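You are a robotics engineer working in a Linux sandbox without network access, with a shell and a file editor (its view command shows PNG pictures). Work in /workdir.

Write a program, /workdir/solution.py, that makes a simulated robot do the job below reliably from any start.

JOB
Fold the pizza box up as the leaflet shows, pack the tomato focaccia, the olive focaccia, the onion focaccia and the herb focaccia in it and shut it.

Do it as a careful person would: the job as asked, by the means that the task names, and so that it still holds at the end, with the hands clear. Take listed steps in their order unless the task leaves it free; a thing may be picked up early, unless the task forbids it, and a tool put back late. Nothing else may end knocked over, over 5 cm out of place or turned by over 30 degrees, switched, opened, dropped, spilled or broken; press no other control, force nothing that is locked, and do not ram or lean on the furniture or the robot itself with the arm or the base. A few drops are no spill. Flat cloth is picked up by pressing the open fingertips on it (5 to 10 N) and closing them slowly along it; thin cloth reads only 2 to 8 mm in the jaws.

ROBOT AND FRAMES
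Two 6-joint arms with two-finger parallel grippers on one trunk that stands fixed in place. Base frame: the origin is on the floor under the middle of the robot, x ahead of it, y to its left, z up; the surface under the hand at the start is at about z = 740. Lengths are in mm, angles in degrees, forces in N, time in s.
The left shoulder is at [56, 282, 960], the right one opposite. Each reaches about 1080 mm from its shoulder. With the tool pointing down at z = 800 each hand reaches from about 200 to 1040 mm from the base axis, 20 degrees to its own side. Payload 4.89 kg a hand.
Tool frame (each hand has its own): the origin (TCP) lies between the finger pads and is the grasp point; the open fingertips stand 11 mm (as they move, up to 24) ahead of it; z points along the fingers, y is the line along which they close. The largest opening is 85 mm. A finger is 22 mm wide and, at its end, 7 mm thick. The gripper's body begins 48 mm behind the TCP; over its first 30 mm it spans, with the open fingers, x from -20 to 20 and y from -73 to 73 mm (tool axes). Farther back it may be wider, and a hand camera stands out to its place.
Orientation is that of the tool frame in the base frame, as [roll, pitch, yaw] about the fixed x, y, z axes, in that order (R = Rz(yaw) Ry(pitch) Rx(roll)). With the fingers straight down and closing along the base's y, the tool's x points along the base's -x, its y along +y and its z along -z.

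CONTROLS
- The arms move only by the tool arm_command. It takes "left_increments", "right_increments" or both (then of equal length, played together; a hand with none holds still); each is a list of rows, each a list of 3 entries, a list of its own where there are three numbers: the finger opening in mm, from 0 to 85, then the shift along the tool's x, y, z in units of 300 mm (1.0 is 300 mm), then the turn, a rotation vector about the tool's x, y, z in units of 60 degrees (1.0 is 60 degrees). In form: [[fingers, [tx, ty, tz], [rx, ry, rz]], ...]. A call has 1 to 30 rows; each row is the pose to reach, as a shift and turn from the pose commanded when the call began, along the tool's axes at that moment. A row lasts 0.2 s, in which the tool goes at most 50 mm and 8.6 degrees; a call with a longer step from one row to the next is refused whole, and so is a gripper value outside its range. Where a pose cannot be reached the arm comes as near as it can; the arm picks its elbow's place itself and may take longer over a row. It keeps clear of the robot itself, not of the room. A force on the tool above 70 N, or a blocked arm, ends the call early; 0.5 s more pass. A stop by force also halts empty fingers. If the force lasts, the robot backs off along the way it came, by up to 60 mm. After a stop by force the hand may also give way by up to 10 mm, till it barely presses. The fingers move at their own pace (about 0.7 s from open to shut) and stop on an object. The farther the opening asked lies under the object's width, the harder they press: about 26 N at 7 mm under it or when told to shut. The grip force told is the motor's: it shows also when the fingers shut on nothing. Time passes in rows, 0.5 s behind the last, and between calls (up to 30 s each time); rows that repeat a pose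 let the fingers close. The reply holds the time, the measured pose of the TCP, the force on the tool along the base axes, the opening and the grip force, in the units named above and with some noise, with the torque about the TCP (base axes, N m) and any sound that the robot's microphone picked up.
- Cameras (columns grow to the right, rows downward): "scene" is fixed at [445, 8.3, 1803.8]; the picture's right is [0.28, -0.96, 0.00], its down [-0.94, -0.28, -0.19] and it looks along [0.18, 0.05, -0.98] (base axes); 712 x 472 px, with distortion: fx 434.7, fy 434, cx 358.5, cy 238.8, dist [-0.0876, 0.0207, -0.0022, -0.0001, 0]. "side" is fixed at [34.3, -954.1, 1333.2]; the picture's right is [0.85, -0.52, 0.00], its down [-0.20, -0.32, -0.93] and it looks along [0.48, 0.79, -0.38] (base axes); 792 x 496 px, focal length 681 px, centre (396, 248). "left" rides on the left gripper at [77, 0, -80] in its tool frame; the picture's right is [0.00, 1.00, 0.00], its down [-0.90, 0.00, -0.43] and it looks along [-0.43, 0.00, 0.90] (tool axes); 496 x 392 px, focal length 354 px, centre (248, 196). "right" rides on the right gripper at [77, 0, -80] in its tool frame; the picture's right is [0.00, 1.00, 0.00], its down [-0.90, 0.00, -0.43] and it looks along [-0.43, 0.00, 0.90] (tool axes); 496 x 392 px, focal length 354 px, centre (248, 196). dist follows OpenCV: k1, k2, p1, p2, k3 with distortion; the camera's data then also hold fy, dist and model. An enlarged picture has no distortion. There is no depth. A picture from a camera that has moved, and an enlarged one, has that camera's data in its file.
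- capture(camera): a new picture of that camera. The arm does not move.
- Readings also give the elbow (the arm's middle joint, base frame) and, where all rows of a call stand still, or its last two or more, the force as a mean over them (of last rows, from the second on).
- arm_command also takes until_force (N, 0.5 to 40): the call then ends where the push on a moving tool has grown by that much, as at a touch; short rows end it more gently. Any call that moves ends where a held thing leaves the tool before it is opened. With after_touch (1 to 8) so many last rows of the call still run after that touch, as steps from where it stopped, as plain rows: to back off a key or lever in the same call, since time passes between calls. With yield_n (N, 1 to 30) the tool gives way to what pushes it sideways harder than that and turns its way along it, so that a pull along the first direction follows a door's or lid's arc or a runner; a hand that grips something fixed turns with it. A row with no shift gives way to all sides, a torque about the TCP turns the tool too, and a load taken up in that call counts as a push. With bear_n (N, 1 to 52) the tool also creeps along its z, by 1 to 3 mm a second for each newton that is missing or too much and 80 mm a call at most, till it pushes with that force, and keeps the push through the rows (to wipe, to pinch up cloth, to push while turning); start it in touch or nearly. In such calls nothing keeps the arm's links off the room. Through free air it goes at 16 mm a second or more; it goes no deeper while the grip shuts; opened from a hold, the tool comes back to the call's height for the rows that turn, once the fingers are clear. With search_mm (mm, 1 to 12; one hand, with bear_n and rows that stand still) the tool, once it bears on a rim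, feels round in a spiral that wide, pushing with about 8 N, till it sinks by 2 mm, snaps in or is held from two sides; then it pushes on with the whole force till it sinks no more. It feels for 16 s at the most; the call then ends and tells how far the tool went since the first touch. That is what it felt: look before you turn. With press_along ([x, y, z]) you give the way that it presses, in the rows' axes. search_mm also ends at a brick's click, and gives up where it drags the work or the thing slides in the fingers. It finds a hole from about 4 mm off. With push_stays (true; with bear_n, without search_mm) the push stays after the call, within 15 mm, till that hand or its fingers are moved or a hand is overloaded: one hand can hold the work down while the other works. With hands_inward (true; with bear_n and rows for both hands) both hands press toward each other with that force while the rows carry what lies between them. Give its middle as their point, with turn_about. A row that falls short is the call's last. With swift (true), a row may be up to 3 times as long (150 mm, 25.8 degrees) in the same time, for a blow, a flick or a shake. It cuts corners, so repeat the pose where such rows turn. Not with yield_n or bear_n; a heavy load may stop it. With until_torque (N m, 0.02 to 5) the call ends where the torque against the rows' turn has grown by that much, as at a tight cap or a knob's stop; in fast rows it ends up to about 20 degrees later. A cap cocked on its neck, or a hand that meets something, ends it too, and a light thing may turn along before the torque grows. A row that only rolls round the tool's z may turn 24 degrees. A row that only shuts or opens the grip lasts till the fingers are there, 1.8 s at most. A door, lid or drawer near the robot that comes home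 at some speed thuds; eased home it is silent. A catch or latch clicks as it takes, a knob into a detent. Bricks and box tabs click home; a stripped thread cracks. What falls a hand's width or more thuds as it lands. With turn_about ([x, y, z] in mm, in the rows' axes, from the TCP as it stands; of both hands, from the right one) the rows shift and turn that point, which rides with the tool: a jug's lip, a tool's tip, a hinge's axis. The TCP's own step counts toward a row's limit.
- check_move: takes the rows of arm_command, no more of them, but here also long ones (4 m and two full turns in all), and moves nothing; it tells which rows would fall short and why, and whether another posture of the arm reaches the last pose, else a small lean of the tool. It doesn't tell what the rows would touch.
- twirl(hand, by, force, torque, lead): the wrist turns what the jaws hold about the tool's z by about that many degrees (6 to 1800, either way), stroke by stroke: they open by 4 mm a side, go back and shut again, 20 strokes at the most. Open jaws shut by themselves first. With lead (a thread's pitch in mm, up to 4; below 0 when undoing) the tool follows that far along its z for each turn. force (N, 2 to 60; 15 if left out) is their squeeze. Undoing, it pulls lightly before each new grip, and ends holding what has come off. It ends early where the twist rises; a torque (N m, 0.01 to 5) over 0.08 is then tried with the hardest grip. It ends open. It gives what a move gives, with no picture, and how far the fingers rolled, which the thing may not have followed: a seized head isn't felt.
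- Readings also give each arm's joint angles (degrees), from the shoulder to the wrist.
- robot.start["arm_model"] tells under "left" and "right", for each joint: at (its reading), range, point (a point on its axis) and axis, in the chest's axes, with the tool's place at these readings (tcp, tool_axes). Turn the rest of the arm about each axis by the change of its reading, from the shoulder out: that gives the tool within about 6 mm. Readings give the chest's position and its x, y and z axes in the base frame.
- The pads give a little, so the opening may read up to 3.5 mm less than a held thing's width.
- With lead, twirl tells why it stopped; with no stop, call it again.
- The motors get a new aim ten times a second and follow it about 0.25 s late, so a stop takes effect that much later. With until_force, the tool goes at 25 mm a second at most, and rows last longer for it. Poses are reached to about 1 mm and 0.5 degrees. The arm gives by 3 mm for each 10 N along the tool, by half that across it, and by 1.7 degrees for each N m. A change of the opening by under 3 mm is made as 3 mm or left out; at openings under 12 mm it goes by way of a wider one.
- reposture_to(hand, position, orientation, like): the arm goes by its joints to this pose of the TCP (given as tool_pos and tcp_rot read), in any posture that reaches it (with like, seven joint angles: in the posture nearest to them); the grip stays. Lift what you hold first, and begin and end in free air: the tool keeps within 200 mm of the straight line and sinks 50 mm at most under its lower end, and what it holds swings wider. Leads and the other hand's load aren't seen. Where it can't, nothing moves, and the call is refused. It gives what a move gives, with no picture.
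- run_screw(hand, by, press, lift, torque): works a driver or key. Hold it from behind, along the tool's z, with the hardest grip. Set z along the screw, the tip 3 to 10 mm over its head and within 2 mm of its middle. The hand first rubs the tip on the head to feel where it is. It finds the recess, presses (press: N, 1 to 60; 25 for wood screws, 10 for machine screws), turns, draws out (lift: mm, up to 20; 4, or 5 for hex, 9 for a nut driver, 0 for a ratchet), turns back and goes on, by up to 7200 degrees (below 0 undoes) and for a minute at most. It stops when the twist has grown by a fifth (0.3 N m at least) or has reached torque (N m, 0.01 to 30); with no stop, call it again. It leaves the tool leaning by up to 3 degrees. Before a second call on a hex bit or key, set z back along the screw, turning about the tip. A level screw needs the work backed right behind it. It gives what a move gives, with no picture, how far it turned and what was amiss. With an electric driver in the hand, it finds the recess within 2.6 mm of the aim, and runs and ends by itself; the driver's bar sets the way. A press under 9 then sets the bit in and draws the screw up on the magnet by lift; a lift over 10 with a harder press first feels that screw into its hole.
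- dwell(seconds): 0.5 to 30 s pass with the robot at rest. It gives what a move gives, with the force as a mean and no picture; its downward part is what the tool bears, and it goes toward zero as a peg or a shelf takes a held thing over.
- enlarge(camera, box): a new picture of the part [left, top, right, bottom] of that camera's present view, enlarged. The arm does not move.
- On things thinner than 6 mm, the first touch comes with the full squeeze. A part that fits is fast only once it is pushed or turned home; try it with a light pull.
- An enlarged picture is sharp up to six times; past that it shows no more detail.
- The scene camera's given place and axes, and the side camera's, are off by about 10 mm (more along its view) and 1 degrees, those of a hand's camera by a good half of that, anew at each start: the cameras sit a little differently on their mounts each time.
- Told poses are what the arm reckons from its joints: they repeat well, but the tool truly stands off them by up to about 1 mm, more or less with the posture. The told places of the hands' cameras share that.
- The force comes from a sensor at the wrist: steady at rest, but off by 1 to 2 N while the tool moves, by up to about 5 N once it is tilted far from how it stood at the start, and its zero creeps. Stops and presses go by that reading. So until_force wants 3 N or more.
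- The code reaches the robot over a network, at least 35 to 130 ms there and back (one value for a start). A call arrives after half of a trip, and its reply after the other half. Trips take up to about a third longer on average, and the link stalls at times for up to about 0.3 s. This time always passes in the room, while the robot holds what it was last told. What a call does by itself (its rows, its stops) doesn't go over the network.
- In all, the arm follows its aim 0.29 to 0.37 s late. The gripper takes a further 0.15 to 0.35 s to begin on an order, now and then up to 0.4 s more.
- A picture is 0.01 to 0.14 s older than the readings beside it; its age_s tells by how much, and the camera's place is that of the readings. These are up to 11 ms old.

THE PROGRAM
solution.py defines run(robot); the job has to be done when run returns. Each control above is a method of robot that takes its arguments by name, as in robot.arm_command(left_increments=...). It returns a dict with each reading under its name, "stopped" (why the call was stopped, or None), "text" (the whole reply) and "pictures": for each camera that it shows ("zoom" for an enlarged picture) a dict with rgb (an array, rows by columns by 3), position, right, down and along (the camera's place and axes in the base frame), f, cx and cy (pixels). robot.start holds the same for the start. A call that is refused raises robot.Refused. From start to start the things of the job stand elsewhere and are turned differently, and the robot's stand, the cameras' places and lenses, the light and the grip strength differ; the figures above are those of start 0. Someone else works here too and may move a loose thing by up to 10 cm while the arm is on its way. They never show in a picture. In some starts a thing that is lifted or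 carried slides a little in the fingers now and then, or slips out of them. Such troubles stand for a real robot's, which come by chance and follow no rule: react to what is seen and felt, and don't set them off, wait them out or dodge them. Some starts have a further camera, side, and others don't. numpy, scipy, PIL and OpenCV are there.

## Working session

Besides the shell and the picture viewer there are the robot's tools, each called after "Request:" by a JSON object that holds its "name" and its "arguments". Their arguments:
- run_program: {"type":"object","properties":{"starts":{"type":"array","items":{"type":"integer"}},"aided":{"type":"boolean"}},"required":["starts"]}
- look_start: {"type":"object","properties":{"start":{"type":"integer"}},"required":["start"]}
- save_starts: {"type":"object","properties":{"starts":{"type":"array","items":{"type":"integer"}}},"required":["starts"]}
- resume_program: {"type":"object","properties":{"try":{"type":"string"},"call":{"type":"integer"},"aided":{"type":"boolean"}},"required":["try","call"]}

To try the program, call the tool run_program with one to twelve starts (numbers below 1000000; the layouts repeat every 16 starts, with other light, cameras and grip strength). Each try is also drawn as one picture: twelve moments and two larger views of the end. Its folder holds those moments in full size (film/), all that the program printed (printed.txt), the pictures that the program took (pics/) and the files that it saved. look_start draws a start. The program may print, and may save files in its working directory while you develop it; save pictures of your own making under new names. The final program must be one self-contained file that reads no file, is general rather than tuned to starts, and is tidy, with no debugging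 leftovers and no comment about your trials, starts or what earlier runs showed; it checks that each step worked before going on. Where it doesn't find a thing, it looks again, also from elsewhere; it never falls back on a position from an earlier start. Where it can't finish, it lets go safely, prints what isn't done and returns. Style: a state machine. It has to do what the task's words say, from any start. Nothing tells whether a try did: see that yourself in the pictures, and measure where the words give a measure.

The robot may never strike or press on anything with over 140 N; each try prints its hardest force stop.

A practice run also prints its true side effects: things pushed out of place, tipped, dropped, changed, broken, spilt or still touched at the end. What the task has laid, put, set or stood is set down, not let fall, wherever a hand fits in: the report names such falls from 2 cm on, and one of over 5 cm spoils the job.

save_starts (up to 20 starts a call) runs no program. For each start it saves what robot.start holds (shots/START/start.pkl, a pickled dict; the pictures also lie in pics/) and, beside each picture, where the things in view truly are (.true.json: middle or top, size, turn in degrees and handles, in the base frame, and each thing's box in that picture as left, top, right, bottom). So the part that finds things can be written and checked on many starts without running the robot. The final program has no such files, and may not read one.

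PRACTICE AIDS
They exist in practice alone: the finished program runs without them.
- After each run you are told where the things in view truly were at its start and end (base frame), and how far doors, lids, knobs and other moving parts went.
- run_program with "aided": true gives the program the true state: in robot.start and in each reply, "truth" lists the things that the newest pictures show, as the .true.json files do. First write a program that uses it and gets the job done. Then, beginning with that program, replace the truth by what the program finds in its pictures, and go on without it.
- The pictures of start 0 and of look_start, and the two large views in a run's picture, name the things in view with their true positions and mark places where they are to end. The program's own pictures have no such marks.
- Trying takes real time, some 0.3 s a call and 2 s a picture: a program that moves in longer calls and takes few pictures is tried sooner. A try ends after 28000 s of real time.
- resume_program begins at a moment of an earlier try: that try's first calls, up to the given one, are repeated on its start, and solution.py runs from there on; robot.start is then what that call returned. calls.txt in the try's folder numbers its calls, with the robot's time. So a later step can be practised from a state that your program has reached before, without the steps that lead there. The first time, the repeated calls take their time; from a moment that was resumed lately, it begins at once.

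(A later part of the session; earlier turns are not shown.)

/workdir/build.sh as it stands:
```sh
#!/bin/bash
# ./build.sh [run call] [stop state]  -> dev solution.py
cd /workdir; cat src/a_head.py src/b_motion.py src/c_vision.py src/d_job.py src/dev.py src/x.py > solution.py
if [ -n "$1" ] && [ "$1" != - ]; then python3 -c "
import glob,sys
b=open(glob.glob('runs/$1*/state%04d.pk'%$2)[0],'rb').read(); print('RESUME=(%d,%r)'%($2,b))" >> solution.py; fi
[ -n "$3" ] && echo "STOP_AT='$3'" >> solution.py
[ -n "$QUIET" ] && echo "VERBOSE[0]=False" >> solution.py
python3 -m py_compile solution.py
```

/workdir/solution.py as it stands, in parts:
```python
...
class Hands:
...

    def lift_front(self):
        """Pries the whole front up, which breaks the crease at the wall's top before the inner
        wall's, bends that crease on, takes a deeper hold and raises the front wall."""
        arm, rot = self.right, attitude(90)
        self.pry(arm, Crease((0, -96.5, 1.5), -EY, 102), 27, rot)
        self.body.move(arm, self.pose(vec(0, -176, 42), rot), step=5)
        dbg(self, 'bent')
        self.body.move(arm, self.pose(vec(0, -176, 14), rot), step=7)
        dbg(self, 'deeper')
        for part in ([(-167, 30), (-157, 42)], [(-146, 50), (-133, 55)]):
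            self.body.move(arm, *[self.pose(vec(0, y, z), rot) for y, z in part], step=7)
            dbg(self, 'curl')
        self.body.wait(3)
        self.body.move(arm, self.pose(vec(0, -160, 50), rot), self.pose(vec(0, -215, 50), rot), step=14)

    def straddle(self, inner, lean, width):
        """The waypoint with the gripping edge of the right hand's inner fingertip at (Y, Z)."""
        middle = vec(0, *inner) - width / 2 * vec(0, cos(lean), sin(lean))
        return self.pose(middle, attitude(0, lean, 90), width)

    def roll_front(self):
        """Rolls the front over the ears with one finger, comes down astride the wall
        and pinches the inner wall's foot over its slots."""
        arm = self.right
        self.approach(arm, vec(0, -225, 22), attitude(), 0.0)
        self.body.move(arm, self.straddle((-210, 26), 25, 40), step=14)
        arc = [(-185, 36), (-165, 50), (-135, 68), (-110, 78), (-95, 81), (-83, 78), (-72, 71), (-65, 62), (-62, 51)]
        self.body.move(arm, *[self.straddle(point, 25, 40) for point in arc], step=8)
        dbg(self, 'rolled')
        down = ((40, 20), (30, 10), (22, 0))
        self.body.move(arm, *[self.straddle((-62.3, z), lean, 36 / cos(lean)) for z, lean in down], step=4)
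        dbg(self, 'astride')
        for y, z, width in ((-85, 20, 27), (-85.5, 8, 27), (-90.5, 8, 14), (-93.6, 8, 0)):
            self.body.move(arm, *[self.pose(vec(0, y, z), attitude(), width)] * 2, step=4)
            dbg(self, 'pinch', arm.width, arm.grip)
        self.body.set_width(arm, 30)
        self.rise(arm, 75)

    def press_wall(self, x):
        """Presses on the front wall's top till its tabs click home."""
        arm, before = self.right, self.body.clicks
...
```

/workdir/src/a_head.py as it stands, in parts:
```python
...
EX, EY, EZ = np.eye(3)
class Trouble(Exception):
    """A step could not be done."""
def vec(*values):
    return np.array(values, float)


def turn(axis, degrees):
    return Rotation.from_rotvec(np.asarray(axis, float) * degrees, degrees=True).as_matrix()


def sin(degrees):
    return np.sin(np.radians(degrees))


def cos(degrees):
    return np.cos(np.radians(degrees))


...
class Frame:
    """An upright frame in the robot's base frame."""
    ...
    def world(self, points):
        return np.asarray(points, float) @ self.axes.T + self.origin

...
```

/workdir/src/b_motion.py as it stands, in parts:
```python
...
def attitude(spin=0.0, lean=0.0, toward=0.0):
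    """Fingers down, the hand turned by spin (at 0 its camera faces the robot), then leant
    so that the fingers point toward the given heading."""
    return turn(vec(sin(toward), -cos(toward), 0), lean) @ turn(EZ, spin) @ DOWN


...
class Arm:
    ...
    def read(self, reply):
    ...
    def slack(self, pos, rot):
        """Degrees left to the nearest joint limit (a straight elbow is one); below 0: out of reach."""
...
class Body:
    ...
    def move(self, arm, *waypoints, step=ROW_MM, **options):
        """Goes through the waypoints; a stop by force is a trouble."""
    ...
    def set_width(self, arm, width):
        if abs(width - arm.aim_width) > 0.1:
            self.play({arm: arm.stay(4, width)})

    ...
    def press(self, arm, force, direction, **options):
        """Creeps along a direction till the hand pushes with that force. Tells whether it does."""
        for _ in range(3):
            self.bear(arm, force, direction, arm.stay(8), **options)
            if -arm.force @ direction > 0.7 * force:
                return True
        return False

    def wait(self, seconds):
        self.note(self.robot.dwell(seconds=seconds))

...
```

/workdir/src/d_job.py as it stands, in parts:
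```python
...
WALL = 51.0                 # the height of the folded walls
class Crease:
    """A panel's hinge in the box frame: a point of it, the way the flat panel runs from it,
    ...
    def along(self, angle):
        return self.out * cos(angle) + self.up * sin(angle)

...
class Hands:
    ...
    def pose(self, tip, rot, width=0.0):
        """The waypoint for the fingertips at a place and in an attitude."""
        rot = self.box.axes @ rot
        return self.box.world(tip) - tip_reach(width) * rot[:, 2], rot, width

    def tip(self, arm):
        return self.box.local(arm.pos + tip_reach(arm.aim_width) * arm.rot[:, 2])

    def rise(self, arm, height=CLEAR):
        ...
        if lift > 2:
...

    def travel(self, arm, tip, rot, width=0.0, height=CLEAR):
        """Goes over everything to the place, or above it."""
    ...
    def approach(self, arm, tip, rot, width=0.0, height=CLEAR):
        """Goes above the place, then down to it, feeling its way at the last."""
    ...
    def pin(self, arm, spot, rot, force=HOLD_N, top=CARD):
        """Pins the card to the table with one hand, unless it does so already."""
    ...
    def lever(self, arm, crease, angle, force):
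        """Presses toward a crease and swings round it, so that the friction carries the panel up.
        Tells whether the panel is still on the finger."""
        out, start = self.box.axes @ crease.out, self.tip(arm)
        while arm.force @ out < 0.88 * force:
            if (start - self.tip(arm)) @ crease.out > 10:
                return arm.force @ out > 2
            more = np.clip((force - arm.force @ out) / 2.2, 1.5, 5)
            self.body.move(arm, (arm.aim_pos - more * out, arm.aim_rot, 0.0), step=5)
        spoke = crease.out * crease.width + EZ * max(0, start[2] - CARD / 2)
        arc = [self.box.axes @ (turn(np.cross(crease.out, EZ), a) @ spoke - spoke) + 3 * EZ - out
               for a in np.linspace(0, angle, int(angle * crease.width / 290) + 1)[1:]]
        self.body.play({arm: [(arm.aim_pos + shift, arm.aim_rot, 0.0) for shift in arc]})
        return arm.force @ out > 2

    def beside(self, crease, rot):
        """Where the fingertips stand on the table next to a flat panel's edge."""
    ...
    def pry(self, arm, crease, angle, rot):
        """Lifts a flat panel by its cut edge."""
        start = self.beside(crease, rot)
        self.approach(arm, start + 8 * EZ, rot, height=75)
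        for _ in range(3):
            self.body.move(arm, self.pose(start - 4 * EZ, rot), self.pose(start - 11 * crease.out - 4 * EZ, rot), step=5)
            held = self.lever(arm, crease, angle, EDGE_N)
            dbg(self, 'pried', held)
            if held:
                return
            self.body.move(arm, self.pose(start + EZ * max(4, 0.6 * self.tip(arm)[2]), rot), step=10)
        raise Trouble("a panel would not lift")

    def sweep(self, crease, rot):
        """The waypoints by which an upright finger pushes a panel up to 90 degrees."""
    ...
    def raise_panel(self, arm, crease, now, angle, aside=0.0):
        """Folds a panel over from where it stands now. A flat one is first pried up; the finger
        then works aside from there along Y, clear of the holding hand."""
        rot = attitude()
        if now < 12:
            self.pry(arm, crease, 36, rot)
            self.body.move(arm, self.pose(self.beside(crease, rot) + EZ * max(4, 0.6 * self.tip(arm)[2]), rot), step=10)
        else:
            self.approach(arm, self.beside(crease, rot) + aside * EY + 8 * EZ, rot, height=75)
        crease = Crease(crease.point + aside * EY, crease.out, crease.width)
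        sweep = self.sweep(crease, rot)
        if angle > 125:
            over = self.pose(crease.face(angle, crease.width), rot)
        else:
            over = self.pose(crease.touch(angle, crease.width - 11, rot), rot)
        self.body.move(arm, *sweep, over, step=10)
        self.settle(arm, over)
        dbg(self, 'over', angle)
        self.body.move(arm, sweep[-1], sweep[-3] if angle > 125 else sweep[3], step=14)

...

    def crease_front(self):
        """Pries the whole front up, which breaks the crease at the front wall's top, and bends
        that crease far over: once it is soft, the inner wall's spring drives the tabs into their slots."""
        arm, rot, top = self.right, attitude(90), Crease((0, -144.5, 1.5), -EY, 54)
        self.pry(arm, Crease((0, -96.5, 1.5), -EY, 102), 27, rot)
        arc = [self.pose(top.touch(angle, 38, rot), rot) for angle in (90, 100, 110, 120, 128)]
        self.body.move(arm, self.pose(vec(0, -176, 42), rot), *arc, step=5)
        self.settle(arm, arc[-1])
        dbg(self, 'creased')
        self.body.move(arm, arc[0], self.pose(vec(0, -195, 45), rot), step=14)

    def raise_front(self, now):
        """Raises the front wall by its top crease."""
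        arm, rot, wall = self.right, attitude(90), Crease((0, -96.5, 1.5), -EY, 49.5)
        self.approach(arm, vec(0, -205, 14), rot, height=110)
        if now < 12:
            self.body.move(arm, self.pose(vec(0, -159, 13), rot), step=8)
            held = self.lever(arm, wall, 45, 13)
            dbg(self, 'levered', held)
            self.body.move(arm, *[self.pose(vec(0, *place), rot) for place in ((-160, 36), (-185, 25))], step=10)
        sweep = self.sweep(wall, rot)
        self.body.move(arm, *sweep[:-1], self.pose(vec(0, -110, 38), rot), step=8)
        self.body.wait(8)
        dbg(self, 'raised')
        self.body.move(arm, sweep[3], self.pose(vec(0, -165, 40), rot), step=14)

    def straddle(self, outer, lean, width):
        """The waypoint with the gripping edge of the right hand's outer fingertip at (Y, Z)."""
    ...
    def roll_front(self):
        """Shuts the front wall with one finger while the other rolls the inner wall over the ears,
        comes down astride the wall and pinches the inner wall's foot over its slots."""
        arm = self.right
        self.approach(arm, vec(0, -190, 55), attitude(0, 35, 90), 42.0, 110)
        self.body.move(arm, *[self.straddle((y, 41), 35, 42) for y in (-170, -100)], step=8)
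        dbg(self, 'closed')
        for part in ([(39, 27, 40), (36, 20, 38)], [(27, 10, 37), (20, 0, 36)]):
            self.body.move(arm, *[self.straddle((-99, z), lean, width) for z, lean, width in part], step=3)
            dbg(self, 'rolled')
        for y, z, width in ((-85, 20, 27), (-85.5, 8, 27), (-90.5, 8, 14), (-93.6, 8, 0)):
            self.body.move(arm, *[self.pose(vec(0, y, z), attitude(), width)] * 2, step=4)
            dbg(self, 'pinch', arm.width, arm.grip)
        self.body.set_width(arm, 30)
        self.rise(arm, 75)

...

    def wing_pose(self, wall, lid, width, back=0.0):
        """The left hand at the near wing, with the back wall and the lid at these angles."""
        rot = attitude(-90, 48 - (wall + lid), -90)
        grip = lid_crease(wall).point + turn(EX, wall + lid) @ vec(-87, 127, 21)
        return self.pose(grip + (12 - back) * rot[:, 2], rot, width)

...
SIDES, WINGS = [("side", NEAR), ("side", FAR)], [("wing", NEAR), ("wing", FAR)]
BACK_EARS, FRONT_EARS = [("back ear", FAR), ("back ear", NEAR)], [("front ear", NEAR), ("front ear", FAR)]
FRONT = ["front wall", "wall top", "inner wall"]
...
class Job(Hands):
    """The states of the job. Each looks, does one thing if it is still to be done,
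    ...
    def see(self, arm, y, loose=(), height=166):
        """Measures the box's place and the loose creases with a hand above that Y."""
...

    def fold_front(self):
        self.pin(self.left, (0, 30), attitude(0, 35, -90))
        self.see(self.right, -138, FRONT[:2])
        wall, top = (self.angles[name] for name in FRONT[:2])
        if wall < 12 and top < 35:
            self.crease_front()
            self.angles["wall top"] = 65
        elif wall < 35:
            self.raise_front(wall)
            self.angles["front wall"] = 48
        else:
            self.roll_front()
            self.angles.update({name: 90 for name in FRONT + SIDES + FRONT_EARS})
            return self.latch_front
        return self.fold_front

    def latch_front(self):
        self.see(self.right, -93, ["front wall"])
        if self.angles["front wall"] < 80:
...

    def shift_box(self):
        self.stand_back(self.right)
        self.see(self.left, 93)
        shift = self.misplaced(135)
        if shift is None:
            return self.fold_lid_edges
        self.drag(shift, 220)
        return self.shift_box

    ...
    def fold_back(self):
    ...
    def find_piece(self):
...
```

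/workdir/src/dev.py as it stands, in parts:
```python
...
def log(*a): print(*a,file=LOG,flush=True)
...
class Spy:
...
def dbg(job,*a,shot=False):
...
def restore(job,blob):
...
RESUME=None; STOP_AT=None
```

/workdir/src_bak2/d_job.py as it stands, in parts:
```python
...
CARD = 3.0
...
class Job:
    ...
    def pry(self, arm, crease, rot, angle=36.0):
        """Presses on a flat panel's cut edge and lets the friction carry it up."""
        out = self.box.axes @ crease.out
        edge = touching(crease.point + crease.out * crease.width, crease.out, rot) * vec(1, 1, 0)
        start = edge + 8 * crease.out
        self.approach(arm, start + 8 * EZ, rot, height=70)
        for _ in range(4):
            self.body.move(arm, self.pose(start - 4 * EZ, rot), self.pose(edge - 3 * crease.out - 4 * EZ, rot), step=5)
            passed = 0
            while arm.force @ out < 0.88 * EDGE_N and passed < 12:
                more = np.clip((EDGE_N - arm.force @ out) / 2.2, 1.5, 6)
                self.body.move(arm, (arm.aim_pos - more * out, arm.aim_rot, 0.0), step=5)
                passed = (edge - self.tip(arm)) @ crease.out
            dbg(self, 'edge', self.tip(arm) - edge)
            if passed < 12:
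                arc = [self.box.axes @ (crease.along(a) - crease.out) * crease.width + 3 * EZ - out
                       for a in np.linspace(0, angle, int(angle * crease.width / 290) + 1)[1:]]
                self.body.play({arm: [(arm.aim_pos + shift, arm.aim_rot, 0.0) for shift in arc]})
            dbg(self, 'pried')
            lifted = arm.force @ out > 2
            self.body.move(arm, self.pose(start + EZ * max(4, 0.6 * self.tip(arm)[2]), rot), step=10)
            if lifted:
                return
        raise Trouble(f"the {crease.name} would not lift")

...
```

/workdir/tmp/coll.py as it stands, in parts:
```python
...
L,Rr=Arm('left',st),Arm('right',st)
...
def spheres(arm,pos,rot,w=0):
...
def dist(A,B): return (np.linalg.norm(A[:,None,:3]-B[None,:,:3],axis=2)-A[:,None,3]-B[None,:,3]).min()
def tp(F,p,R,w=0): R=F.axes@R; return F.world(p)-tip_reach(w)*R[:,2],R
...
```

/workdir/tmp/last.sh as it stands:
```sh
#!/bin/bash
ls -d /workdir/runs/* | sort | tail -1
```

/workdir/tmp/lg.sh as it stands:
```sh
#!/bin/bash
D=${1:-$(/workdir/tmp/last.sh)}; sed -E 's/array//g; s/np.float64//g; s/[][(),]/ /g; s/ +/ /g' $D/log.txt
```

```bash
cd /workdir; python3 - <<'E'
p='src/d_job.py'; s=open(p).read()
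s=s.replace('''        """Lifts a flat panel by its cut edge."""
        start = self.beside(crease, rot)
        self.approach(arm, start + 8 * EZ, rot, height=75)
''','''        """Lifts a flat panel by its edge, with the finger that stands beside it."""
        start = self.beside(crease, rot)
''')
s=s.replace('''        spoke = crease.out * crease.width + EZ * max(0, start[2] - CARD / 2)
        arc = [self.box.axes @ (turn(np.cross(crease.out, EZ), a) @ spoke - spoke) + 3 * EZ - out
''','''        arc = [self.box.axes @ (crease.along(a) - crease.out) * crease.width + 3 * EZ - out
''')
s=s.replace('''        if now < 12:
            self.pry(arm, crease, 36, rot)
            self.body.move(arm, self.pose(self.beside(crease, rot) + EZ * max(4, 0.6 * self.tip(arm)[2]), rot), step=10)
        else:
            self.approach(arm, self.beside(crease, rot) + aside * EY + 8 * EZ, rot, height=75)
''','''        self.approach(arm, self.beside(crease, rot) + (now >= 12) * aside * EY + 8 * EZ, rot, height=75)
        if now < 12:
            self.pry(arm, crease, 36, rot)
            self.let_down(arm, crease, rot)
''')
s=s.replace('''            self.body.move(arm, self.pose(start + EZ * max(4, 0.6 * self.tip(arm)[2]), rot), step=10)
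        raise Trouble("a panel would not lift")
''','''            self.let_down(arm, crease, rot)
        raise Trouble("a panel would not lift")

    def let_down(self, arm, crease, rot):
        """Draws the finger back from a lifted panel."""
        self.body.move(arm, self.pose(self.beside(crease, rot) + EZ * max(4, 0.6 * self.tip(arm)[2]), rot), step=10)
''')
s=s.replace('''        self.pry(arm, Crease((0, -96.5, 1.5), -EY, 102), 27, rot)
''','''        whole = Crease((0, -96.5, 1.5), -EY, 102)
        self.approach(arm, self.beside(whole, rot) + 8 * EZ, rot, height=75)
        self.pry(arm, whole, 27, rot)
''')
a=s.index('        self.approach(arm, vec(0, -205, 14), rot, height=110)'); b=s.index('        sweep = self.sweep(wall, rot)')
s=s[:a]+'''        self.approach(arm, vec(0, -205, 8), rot, height=110)
        if now < 12:
            self.body.move(arm, self.pose(self.beside(wall, rot) + 3 * EZ, rot), step=10)
            self.pry(arm, wall, 40, rot)
            self.let_down(arm, wall, rot)
'''+s[b:]
s=s.replace("attitude(0, 35, 90), 42.0, 110)","attitude(0, 33, 90), 44.0, 110)").replace("self.straddle((y, 41), 35, 42)","self.straddle((y, 41), 33, 44)")
s=s.replace('''        for part in ([(39, 27, 40), (36, 20, 38)], [(27, 10, 37), (20, 0, 36)]):
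            self.body.move(arm, *[self.straddle((-99, z), lean, width) for z, lean, width in part], step=3)
''','''        for part in ([(36, 20, 44)], [(30, 10, 44), (25, 0, 44)], [(20, 0, 37)]):
            self.body.move(arm, *[self.straddle((-99.5, z), lean, width) for z, lean, width in part], step=3)
''')
open(p,'w').write(s)
E
./build.sh 036_start2 155
```

```text
(no output)
```

Request:
{"name": "resume_program", "arguments": {"try": "036_start2", "call": 155, "aided": true}}

```text
start 2: the program ran to its end; ended at 767 s after 257 calls; force stops 0; side effects: focaccia is still touched; picture: runs/043_start2/film.png
truly, at the start (base frame, mm): pizza box middle [837.0, 134.0, 741.0], turned 15.0 degrees; tomato focaccia middle [765.0, -355.0, 760.0], turned -25.0 degrees; pizza box inside top [836.0, 135.0, 743.0], turned 15.0 degrees; olive focaccia middle [795.0, -280.0, 760.0], turned -31.0 degrees; onion focaccia middle [840.0, -214.0, 760.0], turned -25.0 degrees; herb focaccia middle [871.0, -139.0, 760.0], turned -31.0 degrees; pizza box left back ear middle [695.0, 221.0, 741.0], turned to 0.0 degrees (shut 90.0, open 0.0); pizza box left side middle [725.0, 104.0, 741.0], turned to 0.0 degrees (shut 90.0, open 0.0); pizza box back wall middle [806.0, 250.0, 741.0], turned to -0.0 degrees (shut 90.0, open 0.0); pizza box left lid wing middle [674.0, 339.0, 741.0], turned to 0.0 degrees (shut 90.0, open 0.0); pizza box left front ear middle [756.0, -14.0, 741.0], turned to -0.0 degrees (shut 90.0, open 0.0); pizza box lid middle [777.0, 362.0, 741.0], turned to 0.0 degrees (shut 90.0, open 0.0); pizza box front wall middle [867.0, 17.0, 741.0], turned to -0.0 degrees (shut 90.0, open 0.0); focaccia board middle [818.0, -247.0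, 745.0], turned -28.0 degrees; pizza box wall top middle [874.0, -10.0, 741.0], turned to -0.0 degrees (shut 90.0, open 0.0); pizza box right back ear middle [918.0, 279.0, 741.0], turned to 0.0 degrees (shut 90.0, open 0.0)
truly, at the end (base frame, mm): pizza box middle [744.0, 95.0, 741.0], turned 1.0 degrees; tomato focaccia middle [779.0, 135.0, 753.0], turned 1.0 degrees; pizza box inside top [744.0, 96.0, 743.0], turned 1.0 degrees; olive focaccia middle [701.0, 131.0, 753.0], turned 0.0 degrees; onion focaccia middle [779.0, 65.0, 830.0], turned 0.0 degrees; herb focaccia middle [871.0, -139.0, 760.0], turned -31.0 degrees; pizza box wall top middle [744.0, 1.0, 790.0], turned to 80.5 degrees (shut 90.0, open 0.0); pizza box right side middle [836.0, 96.0, 766.0], turned to 88.7 degrees (shut 90.0, open 0.0); pizza box inner wall middle [744.0, 5.0, 767.0], turned to 98.5 degrees (shut 90.0, open 0.0); pizza box front wall middle [745.0, -2.0, 766.0], turned to 89.5 degrees (shut 90.0, open 0.0); pizza box lid flap middle [741.0, 379.0, 893.0], turned to 60.5 degrees (shut 90.0, open 0.0); pizza box right back ear middle [808.0, 189.0, 766.0], turned to 88.1 degrees (shut 90.0, open 0.0); pizza box left side middle [652.0, 94.0, 766.0], turned to 88.7 degrees (shut 90.0, open 0.0); pizza box back wall middle [743.0, 211.0, 756.0], turned to 35.6 degrees (shut 90.0, open 0.0); pizza box left back ear middle [678.0, 189.0, 766.0], turned to 85.7 degrees (shut 90.0, open 0.0); pizza box lid middle [742.0, 306.0, 822.0], turned to -0.9 degrees (shut 90.0, open 0.0)
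truly, parts that move: pizza box left back ear turns from 90 (shut) to 0 (open) degrees: 0 at the start, -5.6 to 146.6 on the way, 85.7 at the end; pizza box left side turns from 90 (shut) to 0 (open) degrees: 0 at the start, 0 to 137.2 on the way, 88.7 at the end; pizza box back wall turns from 90 (shut) to 0 (open) degrees: -0 at the start, -0.1 to 89.2 on the way, 35.6 at the end; pizza box left lid wing turns from 90 (shut) to 0 (open) degrees: 0 at the start, -0.5 to 153.8 on the way, 89.6 at the end; pizza box left front ear turns from 90 (shut) to 0 (open) degrees: -0 at the start, -5.6 to 140.9 on the way, 89.6 at the end; pizza box lid turns from 90 (shut) to 0 (open) degrees: 0 at the start, -0.9 to 5.7 on the way, -0.9 at the end; pizza box front wall turns from 90 (shut) to 0 (open) degrees: -0 at the start, -0 to 90.9 on the way, 89.5 at the end; pizza box wall top turns from 90 (shut) to 0 (open) degrees: -0 at the start, -0 to 117.2 on the way, 80.5 at the end
```

```bash
cd /workdir; tmp/lg.sh
```

```text
== fold_front @155 t=316
 #3 see0 210 0.98 moved 0.4 0.5 -0.0 err 1.2 -1.5 -0.6 FW=6 0 WT=-12 -0 | fB=88 nB=86 fS=76 nS=77 fF=83 nF=83
 #9 pried True | FW=9 WT=25 IW=15 | R 1.4 -188.9 46.5 F 0.3 -7.6 1.2 
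 #13 creased | FW=6 WT=117 IW=8 | R 0.4 -133.2 31.6 F 0.5 -3.5 0.7 
== fold_front @170 t=347
 #19 see1 216 0.96 moved 0.1 0.9 -0.1 err 1.3 -1.6 0.3 FW=5 1 WT=66 68 | FW=1 WT=68 IW=1
 #27 pried True | FW=48 | R 1.2 -138.5 32.7 F -1. -8.8 3. 
 #31 raised | fF=100 nF=99 FW=85 WT=61 | R 0.5 -110.6 39.2 F -0.3 -3.4 0.3 
== fold_front @188 t=382
 #37 see2 201 0.97 moved 0.1 -0.5 -0.1 err 0.3 -2.1 0.2 FW=50 48 WT=60 61 | fF=83 nF=83 FW=48
 #40 closed | fF=103 nF=102 FW=81 WT=75 | R -0.1 -82.6 54.4 F 0.4 -2.8 1.8 
 #42 rolled | fS=85 nS=85 fF=113 nF=111 FW=85 WT=84 IW=5 | R -0.4 -78. 47. F -0.7 0.5 4.7 
 #44 rolled | fS=92 nS=92 WT=89 IW=12 | R -0.1 -73.3 41. F -8.2 1.4 26.1 
 #46 rolled | fF=111 WT=86 IW=18 | R -0.3 -74.2 40.3 F -9.6 5.7 33.6 
 #48 pinch 35.5 20.5 | nS=87 fF=109 nF=97 FW=91 WT=41 IW=77 | R -0. -77.2 37.7 F -6.3 12.2 27.5 
 #50 pinch 33.6 18.0 | fF=106 WT=36 IW=86 | R 0.3 -78.2 36.1 F -10. 7.4 48. 
 #52 pinch 31.6 25.8 | fF=103 WT=31 IW=96 | R 0.4 -79.1 33.6 F -6.1 17.6 40.8 
 #54 pinch 26.4 28.6 | fF=97 nF=93 WT=27 IW=114 | R 0.3 -82.1 29.2 F -5.1 20.4 34.4 
== latch_front @212 t=416
 #61 see3 127 0.56 moved -4.8 1.9 0.1 err -4.5 -0.2 0.3 FW=51 53 | fS=84 nS=84 fF=83 nF=83 FW=53 WT=55 IW=57
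== fold_front @216 t=422
 #64 see4 126 0.65 moved 5.1 -5.9 -0.1 err 0.6 -6.1 0.2 FW=58 53 WT=48 55 | 
 #67 closed | fF=87 nF=90 FW=76 WT=52 IW=55 | R 0.6 -82.4 53.7 F 1.3 -2.1 -0.2 
 #69 rolled | fF=89 FW=79 IW=56 | R -0.3 -78. 43. F 0.3 0.3 2.5 
 #71 rolled | fS=89 nS=89 FW=84 WT=62 IW=73 | R -0.5 -76.2 24.3 F -1.9 1.9 -1. 
 #73 rolled | FW=86 WT=60 IW=86 | R -0.4 -79.4 19.5 F -0.6 3.3 -1.6 
 #75 pinch 26.8 0.9 | FW=88 WT=70 IW=88 | R -0.5 -84. 18.9 F -1.3 3.3 -2.1 
 #77 pinch 26.8 0.8 | WT=78 IW=86 | R -0.7 -84.3 7.5 F -1.2 1.8 -0.9 
 #79 pinch 15.6 6.3 | WT=71 IW=103 | R -0.6 -86.1 7.1 F -0.4 12.4 -3.9 
 #81 pinch 9.2 31.8 | FW=90 IW=109 | R -0.8 -87.8 7.4 F 0.6 16.7 -2.1 
== latch_front @239 t=454
 HEARD click click
 #88 see5 227 0.86 moved -0.3 3.8 0.0 err 0.3 -1.3 0.2 FW=145 90 | WT=80 IW=99
== shift_box @243 t=460
 #93 see6 190 0.67 moved -2.2 1.9 0.0 err 0.2 -0.4 0.2 | 
 #94 goal 738.9 90. 740. -12.2 -29.6 0. 0.2 | |
 #99 moved? 0.8 0.8 -4. 0. 0. | | L 0.8 220.3 12.1 F 0. 0. 0. 
== shift_box @257 t=482
 #106 see7 175 0.61 moved 2.3 3.9 0.5 err 0.2 -0.1 -0.3 | 
 #107 goal 738.9 90. 740. -2.3 -3.9 0. 0.7 | |
== fold_lid_edges @263 t=487
 #116 see8 195 0.97 moved 0.9 0.2 0.1 err 1. -0.9 -0.2 nW=1 0 fW=-1 0 FL=-6 0 | 
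 #121 pried True | nW=41 | L -126.4 212. 21.8 F -13.8 1.5 3.4 
 #126 over 156 | nW=154 | L -50. 266.8 19.5 F 0.7 1.6 3.9 
== fold_lid_edges @283 t=536
 #132 see9 199 0.98 moved 3.1 0.2 -0.0 err 1.1 -0.6 -0.2 nW=93 92 fW=-1 0 FL=-5 0 | nW=92
 #137 pried False | fW=8 | L 121.9 212.3 22.4 F -0. -0.4 -0.6 
 #143 pried True | fW=50 | L 122.6 212.5 24.3 F 8.9 -0. 1.2 
 #148 over 156 | fW=154 | L 50.4 267.3 18.9 F -0.9 -0.2 3.8 
== fold_lid_edges @305 t=580
 #154 see10 196 0.98 moved -0.7 0.4 0.2 err 0.4 -0.2 -0.0 nW=92 92 fW=94 92 FL=-5 0 | fW=92
 #160 pried True | FL=44 | L 0.4 360.7 26.3 F -0.4 14.2 7.6 
 #164 over 98 | FL=104 | L -0.1 331.2 30.6 F 1. 3.5 -0.1 
== fold_lid_edges @321 t=613
 #170 see11 138 0.92 moved 0.2 0.5 -0.2 err 0.6 0.4 -0.2 nW=91 92 fW=95 92 FL=59 60 | FL=60
== fold_back @325 t=619
 #179 see12 155 0.96 moved -0.9 -0.7 -0.1 err 0.7 -0.4 -0.3 BW=-0 0 | 
 #183 gripped 3.1 26.3 | | L -87.6 263. 13.7 F -2.6 1.9 -1. 
 #186 held | BW=89 nB=90 LID=6 |
== fold_back @345 t=663
 #193 see13 186 0.89 moved 1.8 2.4 -0.0 err 0.4 2. -0.3 BW=35 36 | BW=36 nB=86 LID=-1 nW=90
== find_piece @348 t=668
 #200 pcs14 tomato 766.1 -357.8 750. 155 err 1.1 -2.8 0.5 0 tilt 0 ; olive 798.4 -279.9 750. 149 err 3.4 0.1 0.5 0 tilt 0 ; onion 845.5 -209.6 750. 155 err 5.5 4.4 0.5 0 tilt 0 ; None 882.3 -134.2 750. 149
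== pick_piece @355 t=681
 #203 pcs15 olive 800.2 -277.6 750. 148 err 5.2 2.4 0.5 -1 tilt 0 ; tomato 767.8 -355.6 750. 155 err 2.8 -0.6 0.5 0 tilt 0 ;
 #206 gripped 44.4 2.4 | | R 15.7 -452.4 10.8 F -0.7 0.4 -0.7 
== put_piece @363 t=692
 #211 pcs16 tomato 786.6 135.6 818.9 1 err 5.6 0.6 0.4 0 tilt 0 ;
 #213 set 44.4 3.0 | | R 35.6 38.2 3.4 F -1.4 0. -0.3 
 #220 see17 223 0.82 moved -2.1 -4. -0.4 err -0.6 -2. -0.7 | 
 #220 pcs18 tomato 780. 141.3 743. 0 err 1. 6.3 0.5 -1 tilt 0 ;
== find_piece @375 t=711
 #223 pcs19 olive 798. -281.7 750. 149 err 3. -1.7 0.5 0 tilt 0 ; onion 845.3 -211.7 750. 155 err 5.3 2.3 0.5 0 tilt 0 ;
== pick_piece @378 t=717
 #226 pcs20 olive 798. -281.5 750. 149 err 3. -1.5 0.5 0 tilt 0 ; onion 845.3 -211.6 750. 155 err 5.3 2.4 0.5 0 tilt 0 ;
 #229 gripped 44.4 3.1 | | R 52.7 -374.4 10. F -0.2 1.7 -0.3 
== put_piece @386 t=728
 #234 pcs21 olive 706.8 131.1 818.7 180 err 3.8 0.1 0.2 0 tilt 0 ;
 #236 set 44.4 1.7 | | R -40.2 37.8 3.4 F -0.9 1.2 -2.3 
 #243 see22 219 0.81 moved -0.3 0.2 0.0 err -0.9 -1.7 -0.7 | 
 #243 pcs23 olive 699.5 135.7 743. 180 err -1.5 4.7 0.5 0 tilt 0 ; tomato 780.2 140.7 743. 0 err 1.2 5.7 0.5 -1 tilt 0 ;
== find_piece @398 t=746
 #246 pcs24 herb 875.2 -136.7 750. 149 err 4.2 2.3 0.5 0 tilt 0 ; onion 842.9 -214.7 750. 155 err 2.9 -0.7 0.5 0 tilt 0 ;
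== pick_piece @401 t=752
 #249 pcs25 herb 875.6 -136.6 750. 149 err 4.6 2.4 0.5 0 tilt 0 ; onion 842.7 -214.5 750. 155 err 2.7 -0.5 0.5 0 tilt 0 ;
 #252 gripped 43.9 2.7 | | R 97.7 -308.8 10.3 F -0.6 0.7 -0.7 
== put_piece @409 t=763
 #257 pcs26 olive 705. 96.6 819.6 -94 err 4. -34.4 77.1 86 tilt 0 ; tomato 740.8 99.3 819.6 0 err -38.2 -35.7 77.1 -1 tilt 0 ;
Traceback most recent call last :
 File "solution.py" line 1394 in run
 state=state 
 File "solution.py" line 1266 in put_piece
 piece = seen kind 
 ~~~~^^^^^^
KeyError: 'onion'
```

```bash
cd /workdir; cp -r src src_bak3
cat > tmp/c2.py <<'E'
exec(open('/workdir/tmp/coll.py').read().split("if __name__")[0])
for c in [(590,100),(750,100),(750,230)]:
    F=Frame((*c,740),0)
    A,q=spheres(Rr,*tp(F,(0,-93.6,8),attitude(),12),12); print(c,'right slack',round(Rr.slack(*tp(F,(0,-93.6,8),attitude()))))
    for X in(60,72):
        print(X,[(sp,le,round(min(dist(A,spheres(L,*tp(F,(X,-93,z),attitude(sp,le,-90)))[0]) for z in(52,75))),round(L.slack(*tp(F,(X,-93,55),attitude(sp,le,-90))))) for le in(22,28,35) for sp in(0,-15,-30,-90)])
E
python3 tmp/c2.py
```

```text
(590, 100) right slack 60
60 [(0, 22, -17, 58), (-15, 22, -22, 58), (-30, 22, -24, 58), (-90, 22, -24, 58), (0, 28, -18, 56), (-15, 28, -23, 56), (-30, 28, -24, 56), (-90, 28, -16, 56), (0, 35, -15, 53), (-15, 35, -15, 53), (-30, 35, -19, 53), (-90, 35, -7, 53)]
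72 [(0, 22, -13, 60), (-15, 22, -14, 60), (-30, 22, -24, 60), (-90, 22, -19, 60), (0, 28, -6, 58), (-15, 28, -17, 58), (-30, 28, -19, 58), (-90, 28, -11, 58), (0, 35, -5, 55), (-15, 35, -12, 55), (-30, 35, -10, 55), (-90, 35, -3, 55)]
(750, 100) right slack 48
60 [(0, 22, -17, 47), (-15, 22, -22, 47), (-30, 22, -24, 47), (-90, 22, -24, 47), (0, 28, -18, 49), (-15, 28, -23, 49), (-30, 28, -24, 49), (-90, 28, -16, 50), (0, 35, -15, 52), (-15, 35, -15, 52), (-30, 35, -19, 52), (-90, 35, -7, 52)]
72 [(0, 22, -13, 43), (-15, 22, -14, 43), (-30, 22, -24, 43), (-90, 22, -19, 43), (0, 28, -6, 46), (-15, 28, -17, 46), (-30, 28, -19, 46), (-90, 28, -11, 46), (0, 35, -5, 49), (-15, 35, -12, 49), (-30, 35, -10, 49), (-90, 35, -3, 49)]
(750, 230) right slack 22
60 [(0, 22, -17, 57), (-15, 22, -22, 57), (-30, 22, -24, 57), (-90, 22, -24, 57), (0, 28, -18, 59), (-15, 28, -23, 59), (-30, 28, -24, 59), (-90, 28, -16, 59), (0, 35, -15, 60), (-15, 35, -15, 60), (-30, 35, -19, 60), (-90, 35, -7, 60)]
72 [(0, 22, -13, 54), (-15, 22, -14, 54), (-30, 22, -24, 54), (-90, 22, -19, 54), (0, 28, -6, 56), (-15, 28, -17, 56), (-30, 28, -19, 56), (-90, 28, -11, 56), (0, 35, -5, 57), (-15, 35, -12, 57), (-30, 35, -10, 58), (-90, 35, -3, 58)]
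```

```bash
cd /workdir; cat > tmp/c2.py <<'E'
exec(open('/workdir/tmp/coll.py').read().split("if __name__")[0])
Fs=[Frame((*c,740),0) for c in [(590,100),(750,100),(750,230)]]
for XR,lr in((0,0),(-40,0),(-20,20),(-40,20)):
    rr=attitude(0,lr,0); A=[spheres(Rr,*tp(F,(XR,-93.6,8),rr,12),12)[0] for F in Fs]; out=[]
    for X in(62,):
      for le in(0,15,25,35):
        for to in((-90,-120,-150,-180) if le else (0,)):
          for sp in(30,0,-45,-90,-120):
            R=attitude(sp,le,to); sl=min(L.slack(*tp(F,(X,-93,z),R)) for F in Fs[:2] for z in(55,))
            if sl<8: continue
            d=min(dist(a,spheres(L,*tp(F,(X,-93,z),R))[0]) for a,F in zip(A[:2],Fs) for z in(52,75))
            out.append((round(d),X,le,to,sp,round(sl)))
    print(XR,lr,round(min(Rr.slack(*tp(F,(XR,-93.6,8),rr)) for F in Fs)),[sorted([o for o in out if o[2]==le])[::-1][:2] for le in(0,15,25,35)])
E
python3 tmp/c2.py
```

```text
0 0 22 [[(-52, 62, 0, 0, 30, 31), (-52, 62, 0, 0, 0, 31)], [(-10, 62, 15, -120, -120, 30), (-13, 62, 15, -150, -120, 13)], [(-2, 62, 25, -120, -120, 28), (-11, 62, 25, -120, 0, 28)], [(6, 62, 35, -120, -120, 25), (1, 62, 35, -120, 0, 25)]]
-40 0 34 [[(-44, 62, 0, 0, 30, 31), (-44, 62, 0, 0, 0, 31)], [(12, 62, 15, -120, -120, 30), (10, 62, 15, -90, -120, 42)], [(25, 62, 25, -120, -120, 28), (17, 62, 25, -90, -120, 48)], [(33, 62, 35, -120, -120, 25), (29, 62, 35, -120, 0, 25)]]
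-20 20 45 [[(1, 62, 0, 0, 30, 31), (1, 62, 0, 0, -45, 31)], [(37, 62, 15, -150, -45, 13), (35, 62, 15, -150, -120, 13)], [(44, 62, 25, -120, -120, 28), (35, 62, 25, -120, -45, 28)], [(53, 62, 35, -120, -120, 25), (47, 62, 35, -120, 0, 25)]]
-40 20 43 [[(17, 62, 0, 0, 30, 31), (17, 62, 0, 0, -45, 31)], [(56, 62, 15, -150, -45, 13), (52, 62, 15, -150, -120, 13)], [(60, 62, 25, -120, -120, 28), (54, 62, 25, -120, -45, 28)], [(71, 62, 35, -120, -120, 25), (64, 62, 35, -120, -45, 25)]]
```

```bash
cd /workdir; cat > tmp/c2.py <<'E'
exec(open('/workdir/tmp/coll.py').read().split("if __name__")[0])
Fs=[Frame((*c,740),0) for c in [(590,100),(750,100),(750,230),(590,230)]]
for XR,lr in((-35,25),(-35,30)):
    rr=attitude(0,lr,0); A=[spheres(Rr,*tp(F,(XR,-93.6,11),rr,12),12)[0] for F in Fs]
    print([round(Rr.slack(*tp(F,(XR,-93.6,8),rr))) for F in Fs])
    for le,to,sp in((0,0,0),(0,0,-45),(10,-120,0),(10,-90,0)):
        R=attitude(sp,le,to)
        print(XR,lr,le,to,sp,[(round(min(dist(a,spheres(L,*tp(F,(X,Y,z),R))[0]) for X,Y,z in((60,-92,52),(60,-92,80),(30,-30,80)))),round(L.slack(*tp(F,(60,-93,55),R)))) for a,F in zip(A,Fs)])
E
python3 tmp/c2.py
```

```text
[41, 63, 55, 60]
-35 25 0 0 0 [(1, 68), (1, 32), (1, 49), (1, 56)]
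-35 25 0 0 -45 [(26, 68), (26, 32), (24, 49), (26, 56)]
-35 25 10 -120 0 [(17, 69), (17, 31), (17, 46), (17, 58)]
-35 25 10 -90 0 [(6, 64), (6, 39), (6, 53), (6, 53)]
[39, 61, 54, 58]
-35 30 0 0 0 [(12, 68), (12, 32), (12, 49), (12, 56)]
-35 30 0 0 -45 [(36, 68), (36, 32), (36, 49), (36, 56)]
-35 30 10 -120 0 [(27, 69), (27, 31), (27, 46), (27, 58)]
-35 30 10 -90 0 [(16, 64), (16, 39), (16, 53), (16, 53)]
```

```bash
cd /workdir; python3 - <<'E'
p='src/d_job.py'; s=open(p).read()
a=s.index('    def crease_front(self):'); b=s.index('    def wing_pose(')
s=s[:a]+'''    def lift_front(self):
        """Pries the whole front up, which breaks the crease at the front wall's top, bends that
        crease on, takes a deeper hold and raises the front wall."""
        arm, rot, whole = self.right, attitude(90), Crease((0, -96.5, 1.5), -EY, 102)
        self.approach(arm, self.beside(whole, rot) + 8 * EZ, rot, height=75)
        self.pry(arm, whole, 27, rot)
        stroke = [(-176, 42), (-176, 14), (-167, 30), (-157, 42), (-146, 50), (-133, 55)]
        self.body.move(arm, *[self.pose(vec(0, y, z), rot) for y, z in stroke], step=6)
        dbg(self, 'lifted')
        self.body.wait(3)
        self.body.move(arm, self.pose(vec(0, -160, 50), rot), self.pose(vec(0, -215, 50), rot), step=14)

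    def straddle(self, inner, lean, width):
        """The waypoint with the gripping edge of the right hand's inner fingertip at (Y, Z)."""
        middle = vec(0, *inner) - width / 2 * vec(0, cos(lean), sin(lean))
        return self.pose(middle, attitude(0, lean, 90), width)

    def roll_front(self):
        """Rolls the front over the ears with one finger and comes down astride the wall."""
        arm = self.right
        self.approach(arm, vec(0, -225, 22), attitude(), 0.0)
        self.body.move(arm, self.straddle((-210, 22), 25, 40), step=14)
        arc = [(-185, 30), (-165, 48), (-135, 68), (-110, 78), (-95, 81), (-83, 78), (-72, 71), (-65, 62), (-62, 51)]
        self.body.move(arm, *[self.straddle(point, 25, 40) for point in arc], step=8)
        dbg(self, 'rolled')
        down = ((40, 20), (30, 10), (22, 0))
        self.body.move(arm, *[self.straddle((-62.3, z), lean, 36 / cos(lean)) for z, lean in down], step=4)
        dbg(self, 'astride')
        self.body.move(arm, *[self.pose(vec(0, -85, 20), attitude(), 27)] * 2, step=4)

    def latch_front(self):
        """The right hand pinches the inner wall's foot over its slots; the left one presses on
        the wall's top, and the tabs click home as the pinch eases."""
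        left, right, aslant = self.left, self.right, attitude(0, 28, 0)
        for y, width in ((-85.5, 27), (-90.5, 14), (-93.6, 0)):
            self.body.move(right, *[self.pose(vec(-35, y, 11), aslant, width)] * 2, step=5)
            dbg(self, 'pinch', right.width, right.grip)
        if 8 < right.width < 11:
            self.approach(left, vec(60, -92, WALL + 13), attitude(-45), height=80)
            for force in (24, 35, 46):
                self.body.press(left, force, -EZ, push_stays=True)
                dbg(self, 'pressed', force, self.tip(left))
                self.body.set_width(right, 12)
                dbg(self, 'eased', right.width, self.tip(left))
                if self.body.clicks >= 2:
                    break
            self.rise(left, 80)
            self.travel(left, vec(0, 60, 130), attitude(-45), height=80)
        self.body.set_width(right, 30)
        self.rise(right, 75)

'''+s[b:]
a=s.index('    def fold_front(self):'); b=s.index('    def shift_box(')
s=s[:a]+'''    def fold_front(self):
        self.pin(self.left, (0, 30), attitude(0, 35, -90))
        self.see(self.right, -138, FRONT[:2])
        if self.angles["front wall"] + self.angles["wall top"] < 30:
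            self.lift_front()
            self.angles.update({"front wall": 23, "wall top": 29})
            return self.fold_front
        self.roll_front()
        self.latch_front()
        self.angles.update({name: 90 for name in FRONT + SIDES + FRONT_EARS})
        self.see(self.right, -93, ["front wall"])
        if self.angles["front wall"] < 80:
            self.angles.update({"wall top": 32, "inner wall": 68})
            return self.fold_front
        self.angles["front wall"] = 90
        return self.shift_box

'''+s[b:]
open(p,'w').write(s)
E
cat > src/x.py <<'E'
def run(robot):
    j=Job(Spy(robot)); restore(j,RESUME[1]); j.box=Frame(j.box.world(vec(0.1,1.6,0)),j.box.yaw-.3)
    arm=j.right; arm.aim_width=27; b=j.body
    try:
        dbg(j,'start'); j.latch_front(); dbg(j,'done')
    except Exception: log(traceback.format_exc()[-700:])
E
./build.sh 036_start6 165
```

```text
(no output)
```

Request:
{"name": "resume_program", "arguments": {"try": "040_start6", "call": 196, "aided": true}}

```text
start 6: the program ran to its end; ended at 396 s after 27 calls; force stops 0; side effects: pizza carton front is still touched; pizza carton inner is still touched; picture: runs/044_start6/film.png
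truly, at the start (base frame, mm): pizza box middle [627.0, 121.0, 741.0], turned -3.0 degrees; tomato focaccia middle [767.0, -153.0, 760.0], turned -168.0 degrees; pizza box inside top [627.0, 123.0, 743.0], turned -3.0 degrees; olive focaccia middle [787.0, -231.0, 760.0], turned -174.0 degrees; onion focaccia middle [792.0, -311.0, 760.0], turned -168.0 degrees; herb focaccia middle [812.0, -389.0, 760.0], turned -174.0 degrees; pizza box left side middle [512.0, 126.0, 741.0], turned to 0.0 degrees (shut 90.0, open 0.0); pizza box left back ear middle [518.0, 247.0, 741.0], turned to 0.0 degrees (shut 90.0, open 0.0); pizza box back wall middle [633.0, 242.0, 741.0], turned to -0.0 degrees (shut 90.0, open 0.0); pizza box left front ear middle [506.0, 4.0, 741.0], turned to -0.0 degrees (shut 90.0, open 0.0); pizza box front wall middle [621.0, 0.0, 741.0], turned to -0.0 degrees (shut 90.0, open 0.0); pizza box left lid wing middle [533.0, 365.0, 741.0], turned to 0.0 degrees (shut 90.0, open 0.0); pizza box wall top middle [620.0, -27.0, 741.0], turned to -0.0 degrees (shut 90.0, open 0.0); pizza box right side middle [743.0, 115.0, 741.0], turned to 0.0 degrees (shut 90.0, open 0.0); pizza box lid middle [638.0, 357.0, 741.0], turned to 0.0 degrees (shut 90.0, open 0.0); pizza box right back ear middle [748.0, 236.0, 741.0], turned to 0.0 degrees (shut 90.0, open 0.0)
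truly, at the end (base frame, mm): pizza box middle [594.0, 84.0, 791.0], turned -2.0 degrees; tomato focaccia middle [767.0, -153.0, 760.0], turned -168.0 degrees; pizza box inside top [594.0, 86.0, 792.0], turned -2.0 degrees; olive focaccia middle [787.0, -231.0, 760.0], turned -174.0 degrees; onion focaccia middle [792.0, -311.0, 760.0], turned -168.0 degrees; herb focaccia middle [812.0, -389.0, 760.0], turned -174.0 degrees; pizza box left front ear middle [533.0, -4.0, 835.0], turned to 89.4 degrees (shut 90.0, open 0.0); pizza box inner wall middle [596.0, 7.0, 832.0], turned to 100.6 degrees (shut 90.0, open 0.0); pizza box front wall middle [595.0, -10.0, 827.0], turned to 87.9 degrees (shut 90.0, open 0.0); pizza box wall top middle [598.0, -5.0, 852.0], turned to 52.4 degrees (shut 90.0, open 0.0); pizza box left side middle [505.0, 89.0, 825.0], turned to 87.8 degrees (shut 90.0, open 0.0); pizza box left back ear middle [533.0, 182.0, 811.0], turned to 87.7 degrees (shut 90.0, open 0.0); pizza box right back ear middle [663.0, 179.0, 796.0], turned to 87.9 degrees (shut 90.0, open 0.0); pizza box back wall middle [595.0, 204.0, 775.0], turned to 0.8 degrees (shut 90.0, open 0.0); pizza box right side middle [688.0, 85.0, 804.0], turned to 87.8 degrees (shut 90.0, open 0.0); pizza box lid middle [597.0, 319.0, 763.0], turned to 0.6 degrees (shut 90.0, open 0.0)
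truly, parts that move: pizza box left side turns from 90 (shut) to 0 (open) degrees: 0 at the start, 0 to 88.3 on the way, 87.8 at the end; pizza box left back ear turns from 90 (shut) to 0 (open) degrees: 0 at the start, 0 to 87.8 on the way, 87.7 at the end; pizza box back wall turns from 90 (shut) to 0 (open) degrees: -0 at the start, -0.7 to 0.8 on the way, 0.8 at the end; pizza box left front ear turns from 90 (shut) to 0 (open) degrees: -0 at the start, -0 to 89.4 on the way, 89.4 at the end; pizza box front wall turns from 90 (shut) to 0 (open) degrees: -0 at the start, -0 to 90.6 on the way, 87.9 at the end; pizza box left lid wing turns from 90 (shut) to 0 (open) degrees: 0 at the start, 0 to 0 on the way, 0 at the end; pizza box wall top turns from 90 (shut) to 0 (open) degrees: -0 at the start, -0 to 70.3 on the way, 52.4 at the end; pizza box right side turns from 90 (shut) to 0 (open) degrees: 0 at the start, 0 to 88.3 on the way, 87.8 at the end
```

```bash
cd /workdir; tmp/lg.sh
```

```text
 #0 start | IW=98 WT=51 FW=88 fB=88 nB=88 fS=86 nS=86 | R 0.5 -84.7 21. F -0.4 2.4 1.5 
 #2 pinch 27.6 1.2 | IW=110 WT=49 | R -35.3 -86. 10. F 1.8 1.2 2.4 
 #4 pinch 14.3 1.6 | IW=120 WT=52 FW=90 | R -36.1 -90.5 9.2 F 0.5 2.2 1.5 
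 STOP stopped in row 2 right hand : the held thing left the tool; the commanded pose is now the measured one
 #7 pinch 9.3 32.1 | WT=58 | R -36.3 -92.7 9. F -2.1 2.9 -3. 
 #12 pressed 24 60.4 -91.7 53.9 | WT=60 fS=88 nS=88 | R -34.2 -94.1 9.3 F 2.4 -2.1 -4. 
 #14 eased 12.4 60.4 -91.8 52.9 | IW=107 WT=70 | R -34.2 -93.8 9. F 0.7 -0.1 1.4 
 #16 pressed 35 60.6 -92. 52.8 | | R -34.4 -93.9 9.1 F 0.6 -0.3 1.4 
 #17 eased 12.4 60.6 -92. 52.8 | | R -34.4 -93.9 9.1 F 0.6 -0.3 1.4 
 #19 pressed 46 60.8 -92. 52.7 | | R -34.6 -93.8 9.5 F 0.6 -0.9 1.5 
 #20 eased 12.4 60.8 -92. 52.7 | | R -34.6 -93.8 9.5 F 0.6 -0.9 1.5 
 #26 done | IW=101 WT=52 FW=88 | R -35.5 -93.9 76.7 F 0.8 -1.2 0.7 
```

```bash
cd /workdir; python3 - <<'E'
p='src/d_job.py'; s=open(p).read()
a=s.index('        if 8 < right.width < 11:'); b=s.index('    def wing_pose(')
s=s[:a]+'''        if 8 < right.width < 11:
            self.approach(left, vec(60, -92, WALL + 13), attitude(-45), height=80)
            for force, y in ((24, -96), (32, -97), (42, -98)):
                self.body.press(left, force, -EZ, push_stays=True)
                dbg(self, 'pressed', force, self.tip(left))
                self.body.move(right, *[self.pose(vec(-35, y, 11), aslant, 13)] * 4)
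                dbg(self, 'eased', right.width, self.tip(left))
                if self.body.clicks >= 2:
                    break
        self.body.move(right, *[self.pose(vec(-35, -93, 14), aslant, 45)] * 4)
        self.travel(right, vec(-35, -200, 90), aslant, 45, 90)

'''+s[b:]
s=s.replace('''        self.latch_front()
        self.angles''','''        self.latch_front()
        self.pin(self.left, (0, 30), attitude(0, 35, -90))
        self.angles''')
open(p,'w').write(s)
E
sed -i "s/j.latch_front(); dbg(j,'done')/j.latch_front(); dbg(j,'out'); j.rise(j.left,100); dbg(j,'done')/" src/x.py; ./build.sh 036_start6 165
```

```text
(no output)
```

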